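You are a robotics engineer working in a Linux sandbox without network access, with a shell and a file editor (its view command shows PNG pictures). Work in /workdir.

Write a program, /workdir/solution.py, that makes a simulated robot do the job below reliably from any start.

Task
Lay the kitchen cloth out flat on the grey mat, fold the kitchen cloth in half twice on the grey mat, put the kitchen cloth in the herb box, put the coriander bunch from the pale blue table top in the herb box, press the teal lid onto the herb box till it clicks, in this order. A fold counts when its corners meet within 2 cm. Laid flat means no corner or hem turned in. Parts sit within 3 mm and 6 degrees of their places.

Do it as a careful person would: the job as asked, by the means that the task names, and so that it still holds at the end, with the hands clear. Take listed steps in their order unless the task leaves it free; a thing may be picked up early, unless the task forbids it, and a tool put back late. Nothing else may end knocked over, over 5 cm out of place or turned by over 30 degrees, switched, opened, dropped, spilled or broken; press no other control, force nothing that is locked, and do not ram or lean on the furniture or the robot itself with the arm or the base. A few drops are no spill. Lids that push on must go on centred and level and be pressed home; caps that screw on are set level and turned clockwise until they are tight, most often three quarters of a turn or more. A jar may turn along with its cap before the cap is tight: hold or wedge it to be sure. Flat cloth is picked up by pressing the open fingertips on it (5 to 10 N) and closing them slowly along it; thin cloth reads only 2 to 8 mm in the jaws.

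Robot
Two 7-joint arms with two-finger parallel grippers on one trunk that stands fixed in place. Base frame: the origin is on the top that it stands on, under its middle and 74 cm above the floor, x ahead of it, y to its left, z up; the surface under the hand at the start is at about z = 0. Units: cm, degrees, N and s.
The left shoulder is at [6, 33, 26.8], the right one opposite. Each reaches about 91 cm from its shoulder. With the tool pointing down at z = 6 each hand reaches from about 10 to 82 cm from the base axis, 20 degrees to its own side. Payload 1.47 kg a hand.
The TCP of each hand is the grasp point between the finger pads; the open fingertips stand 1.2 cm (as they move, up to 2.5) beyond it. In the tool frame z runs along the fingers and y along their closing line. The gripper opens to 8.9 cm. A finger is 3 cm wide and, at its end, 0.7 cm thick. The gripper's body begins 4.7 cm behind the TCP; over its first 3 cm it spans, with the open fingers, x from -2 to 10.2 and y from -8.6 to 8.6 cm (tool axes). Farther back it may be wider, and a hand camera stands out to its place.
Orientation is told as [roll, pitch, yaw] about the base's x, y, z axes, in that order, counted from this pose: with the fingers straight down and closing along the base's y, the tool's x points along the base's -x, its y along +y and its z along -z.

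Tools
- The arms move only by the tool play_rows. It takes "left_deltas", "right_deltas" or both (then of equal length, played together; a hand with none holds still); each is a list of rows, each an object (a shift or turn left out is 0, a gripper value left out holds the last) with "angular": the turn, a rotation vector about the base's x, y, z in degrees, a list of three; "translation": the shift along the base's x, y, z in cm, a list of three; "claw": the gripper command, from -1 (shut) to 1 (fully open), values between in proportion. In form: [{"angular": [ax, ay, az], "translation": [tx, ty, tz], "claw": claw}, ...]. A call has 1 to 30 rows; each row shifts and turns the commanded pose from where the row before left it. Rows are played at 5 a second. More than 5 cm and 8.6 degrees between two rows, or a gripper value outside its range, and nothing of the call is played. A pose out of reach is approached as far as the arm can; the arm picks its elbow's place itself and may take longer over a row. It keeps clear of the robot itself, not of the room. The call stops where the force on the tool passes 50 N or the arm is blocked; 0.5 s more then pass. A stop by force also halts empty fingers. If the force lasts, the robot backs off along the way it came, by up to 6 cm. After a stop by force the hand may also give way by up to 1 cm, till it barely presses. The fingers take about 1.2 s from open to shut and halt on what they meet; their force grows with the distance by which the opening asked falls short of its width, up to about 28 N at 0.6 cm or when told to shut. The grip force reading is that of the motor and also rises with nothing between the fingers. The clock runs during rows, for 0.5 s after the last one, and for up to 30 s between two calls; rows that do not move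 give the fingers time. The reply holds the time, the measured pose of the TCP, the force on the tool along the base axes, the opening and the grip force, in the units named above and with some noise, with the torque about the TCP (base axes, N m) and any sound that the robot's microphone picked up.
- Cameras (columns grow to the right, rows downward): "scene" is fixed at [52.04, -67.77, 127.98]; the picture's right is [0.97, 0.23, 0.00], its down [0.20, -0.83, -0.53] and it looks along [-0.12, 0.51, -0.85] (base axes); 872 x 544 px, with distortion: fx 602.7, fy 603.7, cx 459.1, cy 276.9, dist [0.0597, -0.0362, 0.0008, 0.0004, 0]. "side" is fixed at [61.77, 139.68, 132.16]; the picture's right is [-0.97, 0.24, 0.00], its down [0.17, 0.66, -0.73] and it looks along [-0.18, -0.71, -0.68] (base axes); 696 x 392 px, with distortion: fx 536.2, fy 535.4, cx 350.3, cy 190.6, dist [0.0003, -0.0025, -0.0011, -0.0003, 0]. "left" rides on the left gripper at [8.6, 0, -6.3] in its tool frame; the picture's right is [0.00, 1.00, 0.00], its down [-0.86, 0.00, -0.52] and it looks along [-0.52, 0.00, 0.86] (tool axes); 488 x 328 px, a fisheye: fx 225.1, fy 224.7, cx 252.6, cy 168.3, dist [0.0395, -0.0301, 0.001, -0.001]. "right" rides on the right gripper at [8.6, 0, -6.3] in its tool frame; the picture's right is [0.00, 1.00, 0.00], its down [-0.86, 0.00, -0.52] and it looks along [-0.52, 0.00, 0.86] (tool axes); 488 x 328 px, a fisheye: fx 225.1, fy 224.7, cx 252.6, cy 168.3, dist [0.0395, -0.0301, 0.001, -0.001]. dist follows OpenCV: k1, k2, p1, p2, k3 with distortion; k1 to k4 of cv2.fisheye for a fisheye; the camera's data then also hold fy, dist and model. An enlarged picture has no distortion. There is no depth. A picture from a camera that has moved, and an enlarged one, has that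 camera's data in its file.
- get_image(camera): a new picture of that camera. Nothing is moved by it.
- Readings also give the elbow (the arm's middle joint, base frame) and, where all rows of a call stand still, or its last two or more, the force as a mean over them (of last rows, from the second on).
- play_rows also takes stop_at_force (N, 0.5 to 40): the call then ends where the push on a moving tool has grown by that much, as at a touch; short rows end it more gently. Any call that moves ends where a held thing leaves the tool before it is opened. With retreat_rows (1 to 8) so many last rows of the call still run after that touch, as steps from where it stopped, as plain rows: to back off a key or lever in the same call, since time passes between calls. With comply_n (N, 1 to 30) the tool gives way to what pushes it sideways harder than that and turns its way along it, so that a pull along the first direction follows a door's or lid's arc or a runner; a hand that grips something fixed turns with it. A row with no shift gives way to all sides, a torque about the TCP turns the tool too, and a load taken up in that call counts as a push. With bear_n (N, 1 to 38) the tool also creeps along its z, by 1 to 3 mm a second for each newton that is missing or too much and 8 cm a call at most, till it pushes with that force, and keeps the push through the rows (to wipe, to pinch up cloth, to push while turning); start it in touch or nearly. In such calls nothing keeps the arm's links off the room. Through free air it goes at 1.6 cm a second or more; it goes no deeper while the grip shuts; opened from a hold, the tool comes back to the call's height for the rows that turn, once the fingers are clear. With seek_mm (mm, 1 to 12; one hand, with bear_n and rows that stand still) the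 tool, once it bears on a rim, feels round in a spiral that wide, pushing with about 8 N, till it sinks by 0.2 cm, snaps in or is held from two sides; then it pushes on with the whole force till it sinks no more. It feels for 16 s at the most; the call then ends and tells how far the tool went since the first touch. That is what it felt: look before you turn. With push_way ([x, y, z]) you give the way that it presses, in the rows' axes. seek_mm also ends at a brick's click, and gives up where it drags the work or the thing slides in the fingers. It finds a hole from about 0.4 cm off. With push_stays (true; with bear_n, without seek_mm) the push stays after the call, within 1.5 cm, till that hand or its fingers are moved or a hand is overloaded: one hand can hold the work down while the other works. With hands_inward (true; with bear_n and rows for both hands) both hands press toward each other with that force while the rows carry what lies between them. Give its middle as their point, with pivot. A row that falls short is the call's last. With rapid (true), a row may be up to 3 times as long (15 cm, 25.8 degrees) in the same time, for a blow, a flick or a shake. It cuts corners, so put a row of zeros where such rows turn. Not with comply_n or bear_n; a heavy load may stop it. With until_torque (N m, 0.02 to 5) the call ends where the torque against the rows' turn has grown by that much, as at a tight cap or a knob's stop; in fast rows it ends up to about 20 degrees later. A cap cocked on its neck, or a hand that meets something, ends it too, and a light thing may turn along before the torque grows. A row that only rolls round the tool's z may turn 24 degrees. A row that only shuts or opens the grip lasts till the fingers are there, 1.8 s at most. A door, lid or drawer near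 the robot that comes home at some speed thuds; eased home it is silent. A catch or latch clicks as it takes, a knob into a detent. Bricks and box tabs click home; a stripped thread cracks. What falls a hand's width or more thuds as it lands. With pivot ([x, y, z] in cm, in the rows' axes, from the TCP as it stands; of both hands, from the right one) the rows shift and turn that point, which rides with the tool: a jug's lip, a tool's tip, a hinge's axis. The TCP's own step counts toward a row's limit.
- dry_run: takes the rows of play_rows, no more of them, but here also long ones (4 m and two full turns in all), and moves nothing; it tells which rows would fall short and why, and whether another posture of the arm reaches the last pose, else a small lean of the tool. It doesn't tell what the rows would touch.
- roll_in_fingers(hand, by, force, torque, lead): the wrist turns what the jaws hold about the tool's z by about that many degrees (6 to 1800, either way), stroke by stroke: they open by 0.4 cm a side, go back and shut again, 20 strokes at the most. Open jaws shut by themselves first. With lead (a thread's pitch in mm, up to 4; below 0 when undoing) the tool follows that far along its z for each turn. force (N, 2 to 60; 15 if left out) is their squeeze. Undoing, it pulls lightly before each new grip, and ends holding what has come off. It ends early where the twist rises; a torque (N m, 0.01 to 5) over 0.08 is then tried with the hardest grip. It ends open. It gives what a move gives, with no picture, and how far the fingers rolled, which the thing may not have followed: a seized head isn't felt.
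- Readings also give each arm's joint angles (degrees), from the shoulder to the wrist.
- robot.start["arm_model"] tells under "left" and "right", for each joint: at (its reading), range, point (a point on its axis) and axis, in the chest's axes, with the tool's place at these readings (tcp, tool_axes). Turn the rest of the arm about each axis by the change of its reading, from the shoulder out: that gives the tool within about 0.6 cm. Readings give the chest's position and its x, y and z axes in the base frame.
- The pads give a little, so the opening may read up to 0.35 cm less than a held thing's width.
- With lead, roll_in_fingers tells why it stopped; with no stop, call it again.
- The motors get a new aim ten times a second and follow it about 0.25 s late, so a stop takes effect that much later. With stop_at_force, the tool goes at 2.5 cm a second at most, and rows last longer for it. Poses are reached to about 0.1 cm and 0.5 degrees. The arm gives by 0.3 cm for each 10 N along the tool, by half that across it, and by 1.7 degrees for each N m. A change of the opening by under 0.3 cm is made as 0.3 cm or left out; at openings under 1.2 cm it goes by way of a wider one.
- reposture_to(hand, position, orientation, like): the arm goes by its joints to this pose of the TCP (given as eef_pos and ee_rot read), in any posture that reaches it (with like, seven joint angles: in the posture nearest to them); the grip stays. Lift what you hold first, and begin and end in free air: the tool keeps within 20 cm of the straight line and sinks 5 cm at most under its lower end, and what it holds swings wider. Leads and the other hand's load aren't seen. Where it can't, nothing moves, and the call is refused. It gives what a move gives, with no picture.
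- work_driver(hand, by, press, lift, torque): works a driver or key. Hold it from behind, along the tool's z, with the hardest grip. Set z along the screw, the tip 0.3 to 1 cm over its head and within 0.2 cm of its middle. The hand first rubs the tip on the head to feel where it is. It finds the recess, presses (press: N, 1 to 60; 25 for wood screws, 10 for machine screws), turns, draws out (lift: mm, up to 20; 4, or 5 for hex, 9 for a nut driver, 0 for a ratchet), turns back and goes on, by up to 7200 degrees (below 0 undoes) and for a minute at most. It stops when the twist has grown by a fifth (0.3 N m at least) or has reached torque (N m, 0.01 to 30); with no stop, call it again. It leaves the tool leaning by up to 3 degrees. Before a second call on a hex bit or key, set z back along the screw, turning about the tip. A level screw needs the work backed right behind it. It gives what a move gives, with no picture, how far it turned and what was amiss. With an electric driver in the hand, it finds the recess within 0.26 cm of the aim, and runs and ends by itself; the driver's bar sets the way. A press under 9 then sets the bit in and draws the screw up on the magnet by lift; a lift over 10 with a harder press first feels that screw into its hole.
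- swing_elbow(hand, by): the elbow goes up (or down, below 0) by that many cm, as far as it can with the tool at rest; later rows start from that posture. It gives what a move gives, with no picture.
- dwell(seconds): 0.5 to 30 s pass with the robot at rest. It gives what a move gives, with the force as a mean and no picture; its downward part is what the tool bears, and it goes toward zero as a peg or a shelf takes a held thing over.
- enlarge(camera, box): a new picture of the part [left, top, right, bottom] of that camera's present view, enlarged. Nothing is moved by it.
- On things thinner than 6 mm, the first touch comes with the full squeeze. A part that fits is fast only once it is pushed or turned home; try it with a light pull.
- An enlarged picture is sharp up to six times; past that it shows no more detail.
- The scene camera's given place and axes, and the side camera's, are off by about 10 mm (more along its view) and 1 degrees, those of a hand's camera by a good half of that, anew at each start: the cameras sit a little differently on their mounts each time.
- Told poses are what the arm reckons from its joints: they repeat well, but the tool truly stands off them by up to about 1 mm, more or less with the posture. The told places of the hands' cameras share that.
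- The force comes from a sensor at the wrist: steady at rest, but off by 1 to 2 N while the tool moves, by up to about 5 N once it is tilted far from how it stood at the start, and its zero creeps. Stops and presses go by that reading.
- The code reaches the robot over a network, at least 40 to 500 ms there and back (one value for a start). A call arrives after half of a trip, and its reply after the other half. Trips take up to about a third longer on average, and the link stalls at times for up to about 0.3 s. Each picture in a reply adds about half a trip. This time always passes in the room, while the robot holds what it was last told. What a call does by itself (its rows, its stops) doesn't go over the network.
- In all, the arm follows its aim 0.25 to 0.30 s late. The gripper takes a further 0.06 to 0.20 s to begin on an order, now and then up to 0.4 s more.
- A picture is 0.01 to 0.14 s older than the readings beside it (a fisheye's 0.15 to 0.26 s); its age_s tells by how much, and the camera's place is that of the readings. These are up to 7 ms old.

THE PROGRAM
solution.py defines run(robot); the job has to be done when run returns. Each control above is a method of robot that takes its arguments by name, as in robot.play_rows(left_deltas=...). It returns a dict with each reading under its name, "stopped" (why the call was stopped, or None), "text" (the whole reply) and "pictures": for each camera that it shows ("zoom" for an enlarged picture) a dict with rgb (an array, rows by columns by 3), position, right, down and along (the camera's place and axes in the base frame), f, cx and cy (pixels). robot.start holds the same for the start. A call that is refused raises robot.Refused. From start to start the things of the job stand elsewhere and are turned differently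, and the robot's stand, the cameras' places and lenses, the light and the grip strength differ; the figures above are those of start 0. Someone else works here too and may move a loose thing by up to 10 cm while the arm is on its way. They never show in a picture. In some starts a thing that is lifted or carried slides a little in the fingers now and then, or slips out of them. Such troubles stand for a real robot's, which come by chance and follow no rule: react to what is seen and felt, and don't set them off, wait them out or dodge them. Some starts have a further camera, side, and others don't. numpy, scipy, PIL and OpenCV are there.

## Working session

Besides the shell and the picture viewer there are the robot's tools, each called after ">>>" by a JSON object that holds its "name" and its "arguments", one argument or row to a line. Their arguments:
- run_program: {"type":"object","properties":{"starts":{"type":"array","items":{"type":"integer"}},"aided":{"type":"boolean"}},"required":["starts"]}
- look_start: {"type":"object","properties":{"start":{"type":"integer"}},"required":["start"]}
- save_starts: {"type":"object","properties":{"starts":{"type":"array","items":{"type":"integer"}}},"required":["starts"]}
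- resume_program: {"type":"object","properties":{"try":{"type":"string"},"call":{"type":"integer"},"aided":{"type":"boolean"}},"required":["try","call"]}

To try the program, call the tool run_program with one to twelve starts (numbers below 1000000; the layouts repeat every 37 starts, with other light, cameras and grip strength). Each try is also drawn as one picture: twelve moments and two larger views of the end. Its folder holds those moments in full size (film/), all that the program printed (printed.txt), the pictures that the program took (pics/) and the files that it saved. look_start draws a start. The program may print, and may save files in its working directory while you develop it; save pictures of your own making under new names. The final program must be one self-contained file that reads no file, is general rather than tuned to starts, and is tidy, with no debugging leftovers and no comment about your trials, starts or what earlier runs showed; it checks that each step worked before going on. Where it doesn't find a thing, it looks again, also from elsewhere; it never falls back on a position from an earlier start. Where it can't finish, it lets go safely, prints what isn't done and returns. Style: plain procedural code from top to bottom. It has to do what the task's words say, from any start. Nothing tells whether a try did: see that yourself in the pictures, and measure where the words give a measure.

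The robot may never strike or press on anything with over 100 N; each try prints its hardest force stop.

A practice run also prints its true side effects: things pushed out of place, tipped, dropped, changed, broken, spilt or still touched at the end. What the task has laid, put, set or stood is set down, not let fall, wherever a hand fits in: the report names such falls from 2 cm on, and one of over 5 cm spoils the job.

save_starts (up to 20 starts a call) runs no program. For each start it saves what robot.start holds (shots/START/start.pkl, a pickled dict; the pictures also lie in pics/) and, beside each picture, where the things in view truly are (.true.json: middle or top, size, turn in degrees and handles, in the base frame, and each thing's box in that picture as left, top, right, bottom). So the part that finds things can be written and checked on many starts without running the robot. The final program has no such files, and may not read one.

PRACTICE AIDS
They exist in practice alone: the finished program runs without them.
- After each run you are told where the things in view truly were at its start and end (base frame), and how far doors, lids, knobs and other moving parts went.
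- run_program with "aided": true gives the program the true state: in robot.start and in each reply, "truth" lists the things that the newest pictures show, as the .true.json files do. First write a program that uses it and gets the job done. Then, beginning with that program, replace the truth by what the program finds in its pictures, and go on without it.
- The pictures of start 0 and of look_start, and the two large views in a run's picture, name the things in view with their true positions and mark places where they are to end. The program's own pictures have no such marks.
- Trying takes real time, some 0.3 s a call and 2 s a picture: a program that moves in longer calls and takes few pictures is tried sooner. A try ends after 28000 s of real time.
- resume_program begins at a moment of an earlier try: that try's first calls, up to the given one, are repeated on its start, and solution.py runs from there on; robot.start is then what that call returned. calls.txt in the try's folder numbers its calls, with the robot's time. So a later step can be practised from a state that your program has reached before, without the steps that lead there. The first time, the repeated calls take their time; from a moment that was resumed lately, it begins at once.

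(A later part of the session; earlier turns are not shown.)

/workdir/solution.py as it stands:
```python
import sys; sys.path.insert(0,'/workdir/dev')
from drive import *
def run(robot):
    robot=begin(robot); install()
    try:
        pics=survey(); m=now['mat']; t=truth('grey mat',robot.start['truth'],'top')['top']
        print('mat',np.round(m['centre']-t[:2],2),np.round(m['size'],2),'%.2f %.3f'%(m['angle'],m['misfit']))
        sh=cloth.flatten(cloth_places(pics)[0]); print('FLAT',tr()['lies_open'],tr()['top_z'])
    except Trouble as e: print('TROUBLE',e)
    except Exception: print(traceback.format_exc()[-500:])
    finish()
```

>>> {"name": "run_program", "arguments": {
  "starts": [0,1,2,3,15,16],
  "aided": true
}}

```text
start 0: the program ran to its end; ended at 457 s after 205 calls; force stops 0; side effects: none; picture: runs/031_start0/film.png
truly, at the start (base frame, cm): kitchen cloth middle [22.4, 43.4, 2.2], its own corners [[18.7, 34.4, 0.1], [26.0, 35.6, 0.1], [20.3, 49.4, 0.1], [11.0, 45.9, 0.1]], 24% lying open; grey mat top [36.4, 8.0, 0.3], turned -90.0 degrees; herb box top [46.2, -27.1, 0.4], turned -82.0 degrees; coriander bunch middle [10.9, -16.0, 1.7], turned -116.0 degrees; herb box middle [46.2, -27.1, 3.5], turned -82.0 degrees; herb box lid middle [55.4, 43.7, 1.8], turned 127.0 degrees; rack post middle [40.4, -45.0, 10.1], turned -90.0 degrees; rack post middle [34.4, -45.0, 10.1], turned -90.0 degrees; rack post middle [28.4, -45.0, 10.1], turned -90.0 degrees
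truly, at the end (base frame, cm): kitchen cloth middle [43.4, 11.1, 0.8], its own corners [[53.5, -6.0, 0.7], [49.8, 14.1, 0.4], [30.1, 26.1, 0.7], [52.7, 21.6, 0.5]], 54% lying open; grey mat top [36.4, 8.0, 0.3], turned -90.0 degrees; herb box top [46.2, -27.1, 0.4], turned -82.0 degrees; coriander bunch middle [10.9, -16.0, 1.7], turned -116.0 degrees; herb box middle [46.2, -27.1, 3.5], turned -82.0 degrees; herb box lid middle [55.4, 43.7, 1.8], turned 127.0 degrees; rack post middle [40.4, -45.0, 10.1], turned -90.0 degrees; rack post middle [34.4, -45.0, 10.1], turned -90.0 degrees
mat [-0.01  0.07] [38.99 34.99] 89.70 0.039
TROUBLE the cloth does not come to lie flat
25 p1 37 p2 41 p2 41 p2 41 p2 39 p1 33 p2 33 p2 36 p2 37 p2 37 p2 57 p2 56 p2 48 p2 t 456.4 calls 205

start 1: the program ran to its end; ended at 403 s after 175 calls; force stops 0; side effects: none; picture: runs/031_start1/film.png
truly, at the start (base frame, cm): kitchen cloth middle [21.1, 43.7, 1.9], its own corners [[19.0, 33.5, 0.1], [29.5, 37.1, 1.5], [22.2, 51.3, 1.1], [11.4, 42.3, 0.1]], 25% lying open; grey mat top [36.4, 8.0, 0.3], turned -90.0 degrees; herb box top [51.4, -23.4, 0.4], turned -171.0 degrees; coriander bunch middle [26.7, -31.9, 1.7], turned 135.0 degrees; herb box middle [51.4, -23.4, 3.5], turned -171.0 degrees; herb box lid middle [54.1, 41.0, 1.8], turned 87.0 degrees
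truly, at the end (base frame, cm): kitchen cloth middle [45.3, 3.0, 1.0], its own corners [[51.5, 21.5, 1.1], [35.0, 5.4, 2.6], [40.2, -0.4, 1.3], [33.4, 0.0, 0.4]], 44% lying open; grey mat top [36.4, 8.0, 0.3], turned -90.0 degrees; herb box top [51.4, -23.4, 0.4], turned -171.0 degrees; coriander bunch middle [26.7, -31.9, 1.7], turned 135.0 degrees; herb box middle [51.4, -23.4, 3.5], turned -171.0 degrees; herb box lid middle [54.1, 41.0, 1.8], turned 87.0 degrees; rack post middle [34.4, -45.0, 10.1], turned -90.0 degrees; rack post middle [28.4, -45.0, 10.1], turned -90.0 degrees; rack post middle [40.4, -45.0, 10.1], turned -90.0 degrees
mat [ 0.04 -0.58] [39.31 35.26] 73.55 0.021
TROUBLE the cloth does not come to lie flat
25 p1 29 p2 38 p2 MISS LOST 38 p2 MISS LOST 38 p2 39 p1 MISS 38 p2 53 p2 MISS LOST 52 p2 MISS LOST 53 p2 LOST 42 p1 32 p2 39 p2 48 p2 MISS LOST t 402.9 calls 175

start 2: the program ran to its end; ended at 437 s after 196 calls; force stops 0; side effects: none; picture: runs/031_start2/film.png
truly, at the start (base frame, cm): kitchen cloth middle [22.8, 50.1, 2.0], its own corners [[19.9, 41.9, 0.1], [29.1, 44.3, 0.1], [22.7, 57.7, 2.6], [11.8, 46.4, 0.1]], 27% lying open; grey mat top [36.4, 18.0, 0.3], turned -90.0 degrees; herb box top [40.3, -17.1, 0.4], turned -103.0 degrees; coriander bunch middle [16.9, -13.6, 1.7], turned 44.0 degrees; herb box middle [40.3, -17.1, 3.5], turned -103.0 degrees; herb box lid middle [54.2, 47.3, 1.8], turned 146.0 degrees
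truly, at the end (base frame, cm): kitchen cloth middle [46.7, 17.6, 0.7], its own corners [[52.3, -3.0, 0.9], [36.6, 12.1, 2.1], [51.7, 38.6, 1.2], [34.1, 21.2, 1.5]], 53% lying open; grey mat top [36.4, 18.0, 0.3], turned -90.0 degrees; herb box top [40.3, -17.1, 0.4], turned -103.0 degrees; coriander bunch middle [16.9, -13.6, 1.7], turned 44.0 degrees; herb box middle [40.3, -17.1, 3.5], turned -103.0 degrees; herb box lid middle [54.3, 47.4, 1.8], turned 147.0 degrees; rack post middle [40.4, -35.0, 10.1], turned -90.0 degrees; rack post middle [34.4, -35.0, 10.1], turned -90.0 degrees; post holder middle [31.4, -35.0, 1.8], turned -90.0 degrees; rack post middle [28.4, -35.0, 10.1], turned -90.0 degrees; rack post middle [22.4, -35.0, 10.1], turned -90.0 degrees
mat [-0.08  0.22] [39.11 35.07] 91.55 0.033
TROUBLE the cloth does not come to lie flat
27 p1 34 p2 LOST 23 p1 29 p1 31 p2 52 p2 MISS LOST 51 p2 70 p2 54 p2 76 p2 54 p2 54 p2 71 p1 70 p2 t 436.7 calls 196

start 3: the program ran to its end; ended at 502 s after 182 calls; force stops 0; side effects: none; picture: runs/031_start3/film.png
truly, at the start (base frame, cm): kitchen cloth middle [32.7, 44.7, 2.1], its own corners [[30.0, 35.9, 0.7], [38.6, 39.2, 0.1], [35.3, 54.7, 0.4], [21.9, 41.5, 0.1]], 27% lying open; grey mat top [36.4, 8.0, 0.3], turned -90.0 degrees; herb box top [46.5, -26.5, 0.4], turned -89.0 degrees; coriander bunch middle [18.8, -23.2, 1.7], turned 83.0 degrees; herb box middle [46.5, -26.5, 3.5], turned -89.0 degrees; herb box lid middle [56.0, 41.4, 1.8], turned -89.0 degrees
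truly, at the end (base frame, cm): kitchen cloth middle [35.0, 7.4, 1.5], its own corners [[33.8, -6.1, 2.5], [38.2, 13.2, 3.3], [34.0, 9.6, 0.4], [34.2, 15.3, 0.4]], 36% lying open; grey mat top [36.4, 8.0, 0.3], turned -90.0 degrees; herb box top [46.5, -26.5, 0.4], turned -89.0 degrees; coriander bunch middle [18.8, -23.2, 1.7], turned 83.0 degrees; herb box middle [46.5, -26.5, 3.5], turned -89.0 degrees; herb box lid middle [56.0, 41.4, 1.8], turned -89.0 degrees; rack post middle [34.4, -45.0, 10.1], turned -90.0 degrees; rack post middle [40.4, -45.0, 10.1], turned -90.0 degrees; rack post middle [28.4, -45.0, 10.1], turned -90.0 degrees; rack post middle [22.4, -45.0, 10.1], turned -90.0 degrees; post holder middle [31.4, -45.0, 1.8], turned -90.0 degrees; yellow basket middle [33.4, -59.5, 3.1], turned 0.0 degrees
mat [ 0.07 -0.12] [39.02 34.98] 89.74 0.031
TROUBLE the cloth does not come to lie flat
27 p1 32 p2 LOST 25 p1 36 p2 40 p2 39 p2 36 p2 36 p1 31 p1 46 p2 69 p2 MISS LOST 70 p2 LOST 52 p2 52 p1 t 501.4 calls 182

start 15: the program ran to its end; ended at 274 s after 117 calls; force stops 0; side effects: none; picture: runs/031_start15/film.png
truly, at the start (base frame, cm): kitchen cloth middle [26.5, 73.0, 2.0], its own corners [[24.8, 63.5, 0.1], [32.1, 67.5, 0.1], [25.7, 79.1, 2.8], [14.5, 72.5, 0.1]], 27% lying open; grey mat top [36.4, 38.0, 0.3], turned -90.0 degrees; herb box top [47.8, 2.5, 0.4], turned 92.0 degrees; coriander bunch middle [18.7, 14.0, 1.7], turned 65.0 degrees; herb box middle [47.8, 2.5, 3.5], turned 92.0 degrees; herb box lid middle [56.7, 67.4, 1.8], turned 150.0 degrees; rack post middle [40.4, -15.0, 10.1], turned -90.0 degrees; rack post middle [34.4, -15.0, 10.1], turned -90.0 degrees; rack post middle [28.4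, -15.0, 10.1], turned -90.0 degrees; rack post middle [22.4, -15.0, 10.1], turned -90.0 degrees; post holder middle [31.4, -15.0, 1.8], turned -90.0 degrees; yellow basket middle [33.4, -29.5, 3.1], turned 0.0 degrees
truly, at the end (base frame, cm): kitchen cloth middle [39.9, 37.6, 0.6], its own corners [[52.4, 22.0, 0.4], [27.9, 21.9, 0.7], [27.9, 53.6, 0.4], [51.0, 54.2, 0.4]], 91% lying open; grey mat top [36.4, 38.0, 0.3], turned -90.0 degrees; herb box top [47.8, 2.5, 0.4], turned 92.0 degrees; coriander bunch middle [18.7, 14.0, 1.7], turned 65.0 degrees; herb box middle [47.8, 2.5, 3.5], turned 92.0 degrees; herb box lid middle [56.7, 67.4, 1.8], turned 150.0 degrees; rack post middle [34.4, -15.0, 10.1], turned -90.0 degrees; rack post middle [40.4, -15.0, 10.1], turned -90.0 degrees; rack post middle [28.4, -15.0, 10.1], turned -90.0 degrees; rack post middle [22.4, -15.0, 10.1], turned -90.0 degrees; post holder middle [31.4, -15.0, 1.8], turned -90.0 degrees; yellow basket middle [33.4, -29.5, 3.1], turned 0.0 degrees
mat [-0.08  0.2 ] [41.09 36.88] 87.70 0.034
FLAT 0.91 2.1
30 p1 32 p1 30 p1 49 p2 99 p2 LOST 75 p2 63 p2 97 p2 106 t 274.0 calls 117

start 16: the program ran to its end; ended at 275 s after 193 calls; force stops 0; side effects: none; picture: runs/031_start16/film.png
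truly, at the start (base frame, cm): kitchen cloth middle [23.9, 46.5, 2.0], its own corners [[23.9, 36.9, 0.3], [31.3, 41.9, 0.1], [23.3, 55.9, 0.1], [15.0, 42.9, 0.1]], 25% lying open; grey mat top [31.4, 13.0, 0.3], turned -90.0 degrees; herb box top [39.2, -21.9, 0.4], turned -77.0 degrees; coriander bunch middle [13.1, -15.1, 1.7], turned 88.0 degrees; herb box middle [39.2, -21.9, 3.5], turned -77.0 degrees; herb box lid middle [53.2, 44.6, 1.8], turned 29.0 degrees; rack post middle [35.4, -40.0, 10.1], turned -90.0 degrees; rack post middle [29.4, -40.0, 10.1], turned -90.0 degrees
truly, at the end (base frame, cm): kitchen cloth middle [23.9, 46.5, 2.0], its own corners [[23.9, 36.9, 0.3], [31.3, 41.9, 0.1], [23.3, 55.9, 0.1], [15.0, 42.9, 0.1]], 25% lying open; grey mat top [31.4, 13.0, 0.3], turned -90.0 degrees; herb box top [39.2, -21.9, 0.4], turned -77.0 degrees; coriander bunch middle [13.1, -15.1, 1.7], turned 88.0 degrees; herb box middle [39.2, -21.9, 3.5], turned -77.0 degrees; herb box lid middle [53.2, 44.6, 1.8], turned 29.0 degrees; rack post middle [35.4, -40.0, 10.1], turned -90.0 degrees; rack post middle [29.4, -40.0, 10.1], turned -90.0 degrees; rack post middle [23.4, -40.0, 10.1], turned -90.0 degrees; rack post middle [17.4, -40.0, 10.1], turned -90.0 degrees; post holder middle [26.4, -40.0, 1.8], turned -90.0 degrees
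mat [0.43 0.53] [38.99 34.99] 135.85 0.016
TROUBLE the cloth does not come to lie flat
12 p1 MISS 24 p1 24 p1 23 p1 MISS 25 p1 MISS 24 p1 MISS 24 p1 23 p1 MISS 24 p1 23 p1 23 p1 24 p1 23 p1 24 p1 t 275.3 calls 193
```

```bash
cd /workdir; ls; ls dev; wc -l dev/*.py solution.py; cat dev/core.py
```

```text
dev
pics
runs
shots
solution.py
start0
__pycache__
cloth.py
core.py
dbg.py
drive.py
exp.py
kin.py
last.py
lib0.py
mont.py
shapes.py
show.py
  295 dev/cloth.py
  417 dev/core.py
   70 dev/dbg.py
   23 dev/drive.py
   64 dev/exp.py
   34 dev/kin.py
    4 dev/last.py
   74 dev/lib0.py
   10 dev/mont.py
   13 dev/shapes.py
   22 dev/show.py
   11 solution.py
 1037 total
import cv2
import numpy as np
from scipy import ndimage, optimize
from scipy.spatial.transform import Rotation

HANDS = ("left", "right")
DOWN = np.diag([-1.0, 1.0, -1.0])
WRIST = 24.7
FULL_WIDTH = 8.9
HAND_BALLS = np.array([[0, 0, 0.5, 2.8], [0, 3, -6, 4.0], [0, -3, -6, 4.0], [8.6, 0, -6.3, 2.8], [-0.5, 0, -12, 5.5],
                       [0, 0, -19, 5.0], [0, 0, -25, 5.5]])
STILL = {"translation": [0.0, 0.0, 0.0]}
now = {}


class Trouble(Exception):
    pass


def unit(v):
    v = np.asarray(v, float)
    return v / max(np.linalg.norm(v), 1e-9)


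def heading(v):
    return np.degrees(np.arctan2(v[1], v[0]))


def towards(angle):
    return np.array([np.cos(np.radians(angle)), np.sin(np.radians(angle))])


def wrap(angle, period=360.0):
    return (angle + period / 2) % period - period / 2


def axes_of(pose):
    lean = Rotation.from_rotvec([pose[5], -pose[4], 0], degrees=True)
    return (lean * Rotation.from_euler("z", pose[3], degrees=True)).as_matrix() @ DOWN


def shoulder(hand):
    return np.add(now["model"][hand]["point"][0], now["reading"]["chest position"])


def bearing(hand, xy):
    return heading(np.asarray(xy[:2]) - shoulder(hand)[:2])


def pose_of(hand):
    reading = now["reading"]
    place = np.array(reading[hand + "_eef_pos"], float)
    turn = Rotation.from_euler("xyz", reading[hand + "_ee_rot"], degrees=True)
    fingers = turn.apply([0, 0, -1.0])
    lean = unit(fingers[:2]) * np.degrees(np.arccos(np.clip(-fingers[2], -1, 1)))
    rest = Rotation.from_rotvec([lean[1], -lean[0], 0], degrees=True).inv() * turn
    yaw = heading(rest.apply([1.0, 0, 0]))
    wrist = reading[hand + "_joint angles"][6] * np.sign(now["model"][hand]["axis"][6][2])
    guess = bearing(hand, place) + wrist - 180
    return np.r_[place, guess + wrap(yaw - guess), lean]


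def span(hand, pose):
    fingers = axes_of(pose)[:, 2]
    arm = pose[:3] - WRIST * fingers - shoulder(hand)
    return np.linalg.norm(arm - 7.6 * unit(arm - fingers * (arm @ fingers)))


def aim(hand, xy, z, yaw, lean=(0, 0), period=360.0):
    middle = bearing(hand, xy) - 180
    pose = np.r_[xy[0], xy[1], z, middle + wrap(yaw - middle, period), lean]
    outward = towards(bearing(hand, xy))
    for _ in range(45):
        length = span(hand, pose)
        if 16.5 < length < 61:
            break
        pose[4:] += outward if length >= 61 else -outward
    return pose


def arm_balls(hand, pose):
    """Balls (x, y, z, radius) that cover the hand and the forearm, with the elbow up."""
    axes, base = axes_of(pose), shoulder(hand)
    arm = pose[:3] - WRIST * axes[:, 2] - base
    wrist = arm - 7.6 * unit(arm - axes[:, 2] * (arm @ axes[:, 2]))
    length = np.linalg.norm(wrist)
    along = np.clip((length ** 2 + 29.8 ** 2 - 35.1 ** 2) / (2 * length), -29.8, 29.8)
    elbow = unit(wrist) * along + unit([0, 0, 1] - unit(wrist) * unit(wrist)[2]) * np.sqrt(29.8 ** 2 - along ** 2)
    forearm = np.c_[base + np.linspace(wrist, elbow, 5), np.full(5, 6.5)]
    return np.vstack([np.c_[pose[:3] + HAND_BALLS[:, :3] @ axes.T, HAND_BALLS[:, 3]], forearm])


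def gap_between(first, second):
    return np.min(np.linalg.norm(first[:, None, :3] - second[None, :, :3], axis=2) - first[:, 3:] - second[:, 3])


def clearance(left_poses, right_poses):
    return min(gap_between(arm_balls("left", left), arm_balls("right", right))
               for left, right in zip(left_poses, right_poses))


def strain(hand, pose):
    """How awkward a pose is: 0 for an easy one, 1 and more for one to avoid."""
    twist = max(0, abs(pose[3] - bearing(hand, pose) + 180) - 100) / 35
    return twist ** 2 + np.abs(axes_of(pose)[2, :2]) @ [1.5, 5]


def raised(pose, z):
    return np.r_[pose[:2], z, pose[3:]]


def claw_for(width):
    return float(np.clip(2 * width / FULL_WIDTH - 1, -1, 1))


def play(rows, **options):
    count = len(next(iter(rows.values())))
    for first in range(0, count, 30):
        part = {hand + "_deltas": steps[first:first + 30] for hand, steps in rows.items()}
        now["reading"] = now["robot"].play_rows(**part, **options)
        if now["reading"]["stopped"]:
            break
    return now["reading"]["stopped"]


def move(paths, speed=24.0, widths=None, **options):
    """Take the hands through their lists of poses in step; tells why the move was stopped, if it was."""
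    paths = {hand: np.vstack([pose_of(hand), path]) for hand, path in paths.items()}
    legs = np.array([np.diff(path, axis=0) for path in paths.values()])
    turn = np.abs(legs[:, :, 3]) + np.linalg.norm(legs[:, :, 4:], axis=2)
    cost = np.maximum(np.linalg.norm(legs[:, :, :3], axis=2) * 5 / speed, turn / 8.3).max(axis=0)
    marks = np.r_[0, np.cumsum(cost + 1e-6)]
    ticks = np.linspace(0, marks[-1], int(np.ceil(marks[-1])) + 1)
    poses = {hand: np.stack([np.interp(ticks, marks, column) for column in path.T], axis=1)
             for hand, path in paths.items()}
    both = [poses.get(hand, [pose_of(hand)] * len(ticks)) for hand in HANDS]
    if clearance(*both) < min(0, clearance(both[0][:1], both[1][:1])) - 0.5:
        raise Trouble("the arms are in each other's way")
    rows = {hand: [] for hand in paths}
    for hand in paths:
        for before, after in zip(poses[hand], poses[hand][1:]):
            turn = Rotation.from_matrix(axes_of(after) @ axes_of(before).T).as_rotvec(degrees=True)
            row = {"translation": (after[:3] - before[:3]).tolist(), "angular": turn.tolist()}
            if widths and hand in widths:
                row["claw"] = claw_for(widths[hand])
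            rows[hand].append(row)
    return play(rows, **options)


def travel(goals, height=14.0, width=None):
    """Go up to a safe height, across, and down to the goal of each hand."""
    paths = {}
    for hand, goal in goals.items():
        here = pose_of(hand)
        start = here if here[2] > height else aim(hand, here, height, here[3], here[4:])
        end = goal if goal[2] > height else aim(hand, goal, height, goal[3], goal[4:])
        paths[hand] = [start, *way_round(hand, start, end), goal]
    return move(paths, widths=None if width is None else dict.fromkeys(goals, width))


def way_round(hand, start, end):
    """Poses from start to end that keep their distance from the hand's own shoulder."""
    base = shoulder(hand)[:2]
    least = min(24.0, *(np.linalg.norm(pose[:2] - base) for pose in (start, end)))
    poses = np.linspace(start, end, 7)[1:]
    for pose in poses:
        pose[:2] = base + unit(pose[:2] - base) * max(least, np.linalg.norm(pose[:2] - base))
    return poses


def set_jaws(hands, width):
    play({hand: [{"claw": claw_for(width)}] for hand in hands})


def width_of(hand):
    return now["reading"][hand + "_width"]


def force_on(hand):
    return np.array(now["reading"][hand + "_wrist_force"])


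def joints_for(hand, pose):
    model = now["model"][hand]
    side = np.sign(model["axis"][0][2])
    angle = bearing(hand, pose)
    return [side * angle, 0, 0, 100, 0, 90, side * (angle - pose[3] - 180)]


def settle_posture(hand, pose):
    angles = Rotation.from_matrix(axes_of(pose) @ DOWN).as_euler("xyz", degrees=True)
    now["reading"] = now["robot"].reposture_to(hand=hand, position=pose[:3].tolist(), orientation=angles.tolist(),
                                               like=[float(a) for a in joints_for(hand, pose)])


def project(picture, points):
    rays = np.asarray(points, float) - picture["position"]
    x, y, z = (rays @ picture[axis] for axis in ("right", "down", "along"))
    if picture.get("model") == "fisheye":
        radius = np.maximum(np.hypot(x, y), 1e-9)
        angle = np.arctan2(radius, z)
        scale = angle * np.polyval([*picture["dist"][3::-1], 1], angle ** 2) / radius
        scale = np.where(angle < 1.15, scale, 1e3)
        u, v = x * scale, y * scale
    else:
        z = np.maximum(z, 1e-3)
        u, v = x / z, y / z
        if picture.get("model") == "radial":
            k1, k2, p1, p2, k3 = picture["dist"]
            r2 = np.minimum(u * u + v * v, 2)
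            gain = np.polyval([k3, k2, k1, 1], r2)
            u, v = u * gain + 2 * p1 * u * v + p2 * (r2 + 2 * u * u), v * gain + p1 * (r2 + 2 * v * v) + 2 * p2 * u * v
    return np.stack([picture["f"] * u + picture["cx"], picture.get("fy", picture["f"]) * v + picture["cy"]], axis=-1)


def snap(camera):
    return now["robot"].get_image(camera=camera)["pictures"][camera]


CAMERA_IN_TOOL = np.array([8.6, 0.0, -6.3])
MAT_SIZE = (39.0, 35.0)
MAT_Z = 0.3


def corrected(picture, error=None):
    error = now["camera_error"][picture["hand"]] if error is None else error
    axes = np.stack([picture["right"], picture["down"], picture["along"]], axis=1)
    turned = axes @ Rotation.from_rotvec(error[3:], degrees=True).as_matrix()
    return dict(picture, position=picture["position"] + axes @ error[:3],
                right=turned[:, 0], down=turned[:, 1], along=turned[:, 2])


def sample(picture, points):
    """Colours at world points, and which of those points the picture shows."""
    pixels = project(picture, points).astype(np.float32)
    u, v = pixels[..., 0], pixels[..., 1]
    height, width = picture["rgb"].shape[:2]
    colours = cv2.remap(picture["rgb"].astype(np.float32), u, v, cv2.INTER_LINEAR, borderMode=cv2.BORDER_REPLICATE)
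    rays = np.asarray(points, float) - picture["position"]
    side, low, deep = (rays @ picture[axis] for axis in ("right", "down", "along"))
    fingers = (low > 0.17 * deep) & (np.abs(side) > 0.3 * deep) | (low > 0.62 * deep)
    return colours, (u > 1) & (u < width - 2) & (v > 1) & (v < height - 2) & ~fingers


def top_view(picture, centre, half, z, step):
    """The picture as seen straight from above on the plane at height z; rows run along x and columns along y."""
    ticks = np.arange(-half, half + step / 2, step)
    x, y = np.meshgrid(centre[0] + ticks, centre[1] + ticks, indexing="ij")
    colours, seen = sample(picture, np.stack([x, y, np.full_like(x, z)], axis=-1))
    return {"rgb": colours, "seen": seen, "xy": np.stack([x, y], axis=-1), "step": step, "picture": picture}


def tones(rgb):
    """Log brightness, red over blue, and red over green."""
    logs = np.log(rgb + 8.0)
    return logs.mean(axis=-1), logs[..., 0] - logs[..., 2], logs[..., 0] - logs[..., 1]


def frame_of(angle):
    return np.array([towards(angle), towards(angle + 90)])


def side_points(size, margin, spacing):
    """Points along the sides of a centred rectangle, their outward normals and the numbers of their sides."""
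    points, normals, sides = [], [], []
    for side, normal in enumerate(np.array([[1.0, 0], [0, 1], [-1, 0], [0, -1]])):
        reach = size[1 - side % 2] / 2 - margin
        for along in np.arange(-reach, reach + 1e-6, spacing):
            points.append(normal * size[side % 2] / 2 + along * np.abs(normal[::-1]))
            normals.append(normal)
            sides.append(side)
    return np.array(points), np.array(normals), np.array(sides)


def match_rectangle(view, field, size, gap):
    """The centre, turn and score of the rectangle across whose sides the field falls most evenly."""
    step, best = view["step"], (None, 0.0, -np.inf)
    points, normals, sides = side_points(size, 1.5, 1.5)
    pad = int(np.hypot(*size) / 2 / step + gap / step + 2)
    padded = np.pad(np.where(view["seen"], field, np.nan), pad, constant_values=np.nan).astype(np.float32)
    count = field.shape[0]
    for angle in range(0, 180, 3):
        totals = np.zeros((4, count, count), np.float32)
        inner = np.round((points - gap * normals) @ frame_of(angle) / step).astype(int) + pad
        outer = np.round((points + gap * normals) @ frame_of(angle) / step).astype(int) + pad
        for (a, b), (c, d), side in zip(inner, outer, sides):
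            drop = padded[a:a + count, b:b + count] - padded[c:c + count, d:d + count]
            totals[side] += np.nan_to_num(np.clip(drop, -1, 1)) / np.sum(sides == side)
        score = (totals.mean(axis=0) + totals.min(axis=0)) / 2
        index = np.unravel_index(np.argmax(score), score.shape)
        if score[index] > best[2]:
            best = (view["xy"][index], float(angle), float(score[index]))
    return best


def edge_points(picture, field_of, centre, angle, size, z, reach, least):
    """World points at which the field falls most steeply across the sides of a rectangle, with their sides."""
    points, normals, sides = side_points(size, 2.5, 0.5)
    offsets = np.arange(-reach, reach + 0.01, 0.05)
    lines = centre + (points[:, None] + offsets[None, :, None] * normals[:, None]) @ frame_of(angle)
    colours, seen = sample(picture, np.dstack([lines, np.full(lines.shape[:2], z)]))
    field = ndimage.gaussian_filter1d(field_of(colours), 1.0, axis=0)
    fall = -ndimage.gaussian_filter1d(field, 4.0, axis=1, order=1) * 10
    peak = fall.argmax(axis=1)
    rows = np.arange(len(peak))
    good = seen.all(axis=1) & (fall[rows, peak] > least) & (peak > 2) & (peak < len(offsets) - 3)
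    return np.c_[lines[rows, peak], np.full(len(rows), z)][good], sides[good]


def side_misfit(points, sides, centre, angle, size):
    local = (points[:, :2] - centre) @ frame_of(angle).T
    return local[np.arange(len(sides)), sides % 2] * np.where(sides < 2, 1, -1) - np.asarray(size)[sides % 2] / 2


def to_plane(picture, rays, z):
    """Where rays, given in the camera's own axes, meet the plane at height z."""
    ways = rays @ np.stack([picture["right"], picture["down"], picture["along"]])
    return picture["position"] + ways * ((z - picture["position"][2]) / ways[:, 2:])


def rays_to(picture, points):
    return (points - picture["position"]) @ np.stack([picture["right"], picture["down"], picture["along"]], axis=1)


def mat_field(rgb):
    """High on the dark grey of the mat and low on the pale blue around it."""
    light, warm, _ = tones(rgb)
    return (np.clip(warm, -0.5, 0.4) - light) / 0.25


def spot_mat(picture):
    view = top_view(picture, picture["position"], 60, MAT_Z, 0.8)
    field = cv2.GaussianBlur(mat_field(view["rgb"]), (0, 0), 0.6)
    return match_rectangle(view, field, MAT_SIZE, 1.3)


def calibrate(pictures, centre, angle):
    """Fit the mat's rectangle and the mounting errors of both hand cameras to the mat's edges in several views."""
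    spread = np.tile([0.5, 0.5, 0.5, 0.6, 0.6, 0.6], 2)
    values = np.r_[centre, angle, MAT_SIZE, np.zeros(12)]

    def camera(picture, values):
        return corrected(picture, values[5:].reshape(2, 6)[HANDS.index(picture["hand"])])

    def misfit(values, edges):
        parts = [side_misfit(to_plane(camera(picture, values), rays, MAT_Z), sides, values[:2], values[2], values[3:5])
                 for picture, rays, sides in edges]
        return np.concatenate(parts + [0.2 * values[5:] / spread, 0.2 * (values[3:5] - MAT_SIZE)])

    for reach, slack in ((3.0, 0.4), (1.2, 0.1), (0.7, 0.05)):
        edges = []
        for picture in pictures:
            view = camera(picture, values)
            points, sides = edge_points(view, mat_field, values[:2], values[2], values[3:5], MAT_Z, reach, 0.3)
            edges.append((picture, rays_to(view, points), sides))
        fit = optimize.least_squares(misfit, values, args=(edges,), loss="cauchy", f_scale=slack, x_scale="jac")
        values = fit.x
    now["camera_error"] = dict(zip(HANDS, values[5:].reshape(2, 6)))
    return {"centre": values[:2], "angle": values[2], "size": values[3:5], "misfit": np.median(np.abs(fit.fun)), "n": len(fit.fun)}


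def view_pose(hand, xy, height, yaw=180.0, lean=15.0):
    """A pose of the hand, as near as the arm gets, with its camera at this height over the place."""
    tilt = -lean * towards(yaw)
    offset = axes_of(np.r_[0, 0, 0, yaw, tilt]) @ CAMERA_IN_TOOL
    place = np.asarray(xy[:2]) - offset[:2]
    radius = np.linalg.norm(place - shoulder(hand)[:2])
    place = place + towards(bearing(hand, place)) * (np.clip(radius, 21, 68) - radius)
    return aim(hand, place, height - offset[2], yaw, tilt)


def shoot(hand, centre=None, half=None, z=0.0):
    """A picture from the hand's camera: all of its view, or enlarged on a square of the table."""
    if centre is None:
        return dict(snap(hand), hand=hand)
    pose = pose_of(hand)
    axes = axes_of(pose)
    lens = dict(now["lenses"][hand], position=pose[:3] + axes @ CAMERA_IN_TOOL, right=axes[:, 1],
                down=axes @ [-0.856, 0, -0.516], along=axes @ [-0.516, 0, 0.856])
    ring = [[*(np.asarray(centre[:2]) + 1.05 * half * towards(angle)), z] for angle in range(0, 360, 15)]
    pixels = np.clip(project(lens, ring), 0, lens["rgb"].shape[1::-1])
    box = [int(v) for v in (*pixels.min(axis=0), *pixels.max(axis=0))]
    return dict(now["robot"].enlarge(camera=hand, box=box)["pictures"]["zoom"], hand=hand)


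def park_pose(hand):
    """A place for the idle hand, high beside the mat."""
    middle = now["mat"]["centre"][1]
    return aim(hand, [36, max(middle + 36, 42) if hand == "left" else min(middle - 36, -10)], 33, -180)


def other(hand):
    return HANDS[1 - HANDS.index(hand)]


def look(hand, centre, half, z=MAT_Z, height=38.0, yaw=180.0):
    """Park the other hand, bring this one over the place and take an enlarged picture of it."""
    travel({hand: view_pose(hand, centre, height, yaw), other(hand): park_pose(other(hand))})
    return shoot(hand, centre, half, z)


def survey():
    """Bring both arms into a posture with the elbows up, find the mat and true up the hand cameras on its edges."""
    pictures = []
    for hand, y in (("left", 42), ("right", -10)):
        settle_posture(hand, aim(hand, [40, y], 45, -180, (20, 0)))
    for hand in HANDS:
        pictures.append(shoot(hand))
    centre, angle, score = max(map(spot_mat, pictures), key=lambda found: found[2])
    now["mat"] = {"centre": centre}
    views = []
    for hand in HANDS:
        middle = bearing(hand, centre) - 180
        for turn, height in ((-100, 36), (0, 38), (100, 32)):
            views.append(look(hand, centre, 28, height=height, yaw=middle + turn))
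    now["mat"] = calibrate(views, centre, angle)
    return pictures
```

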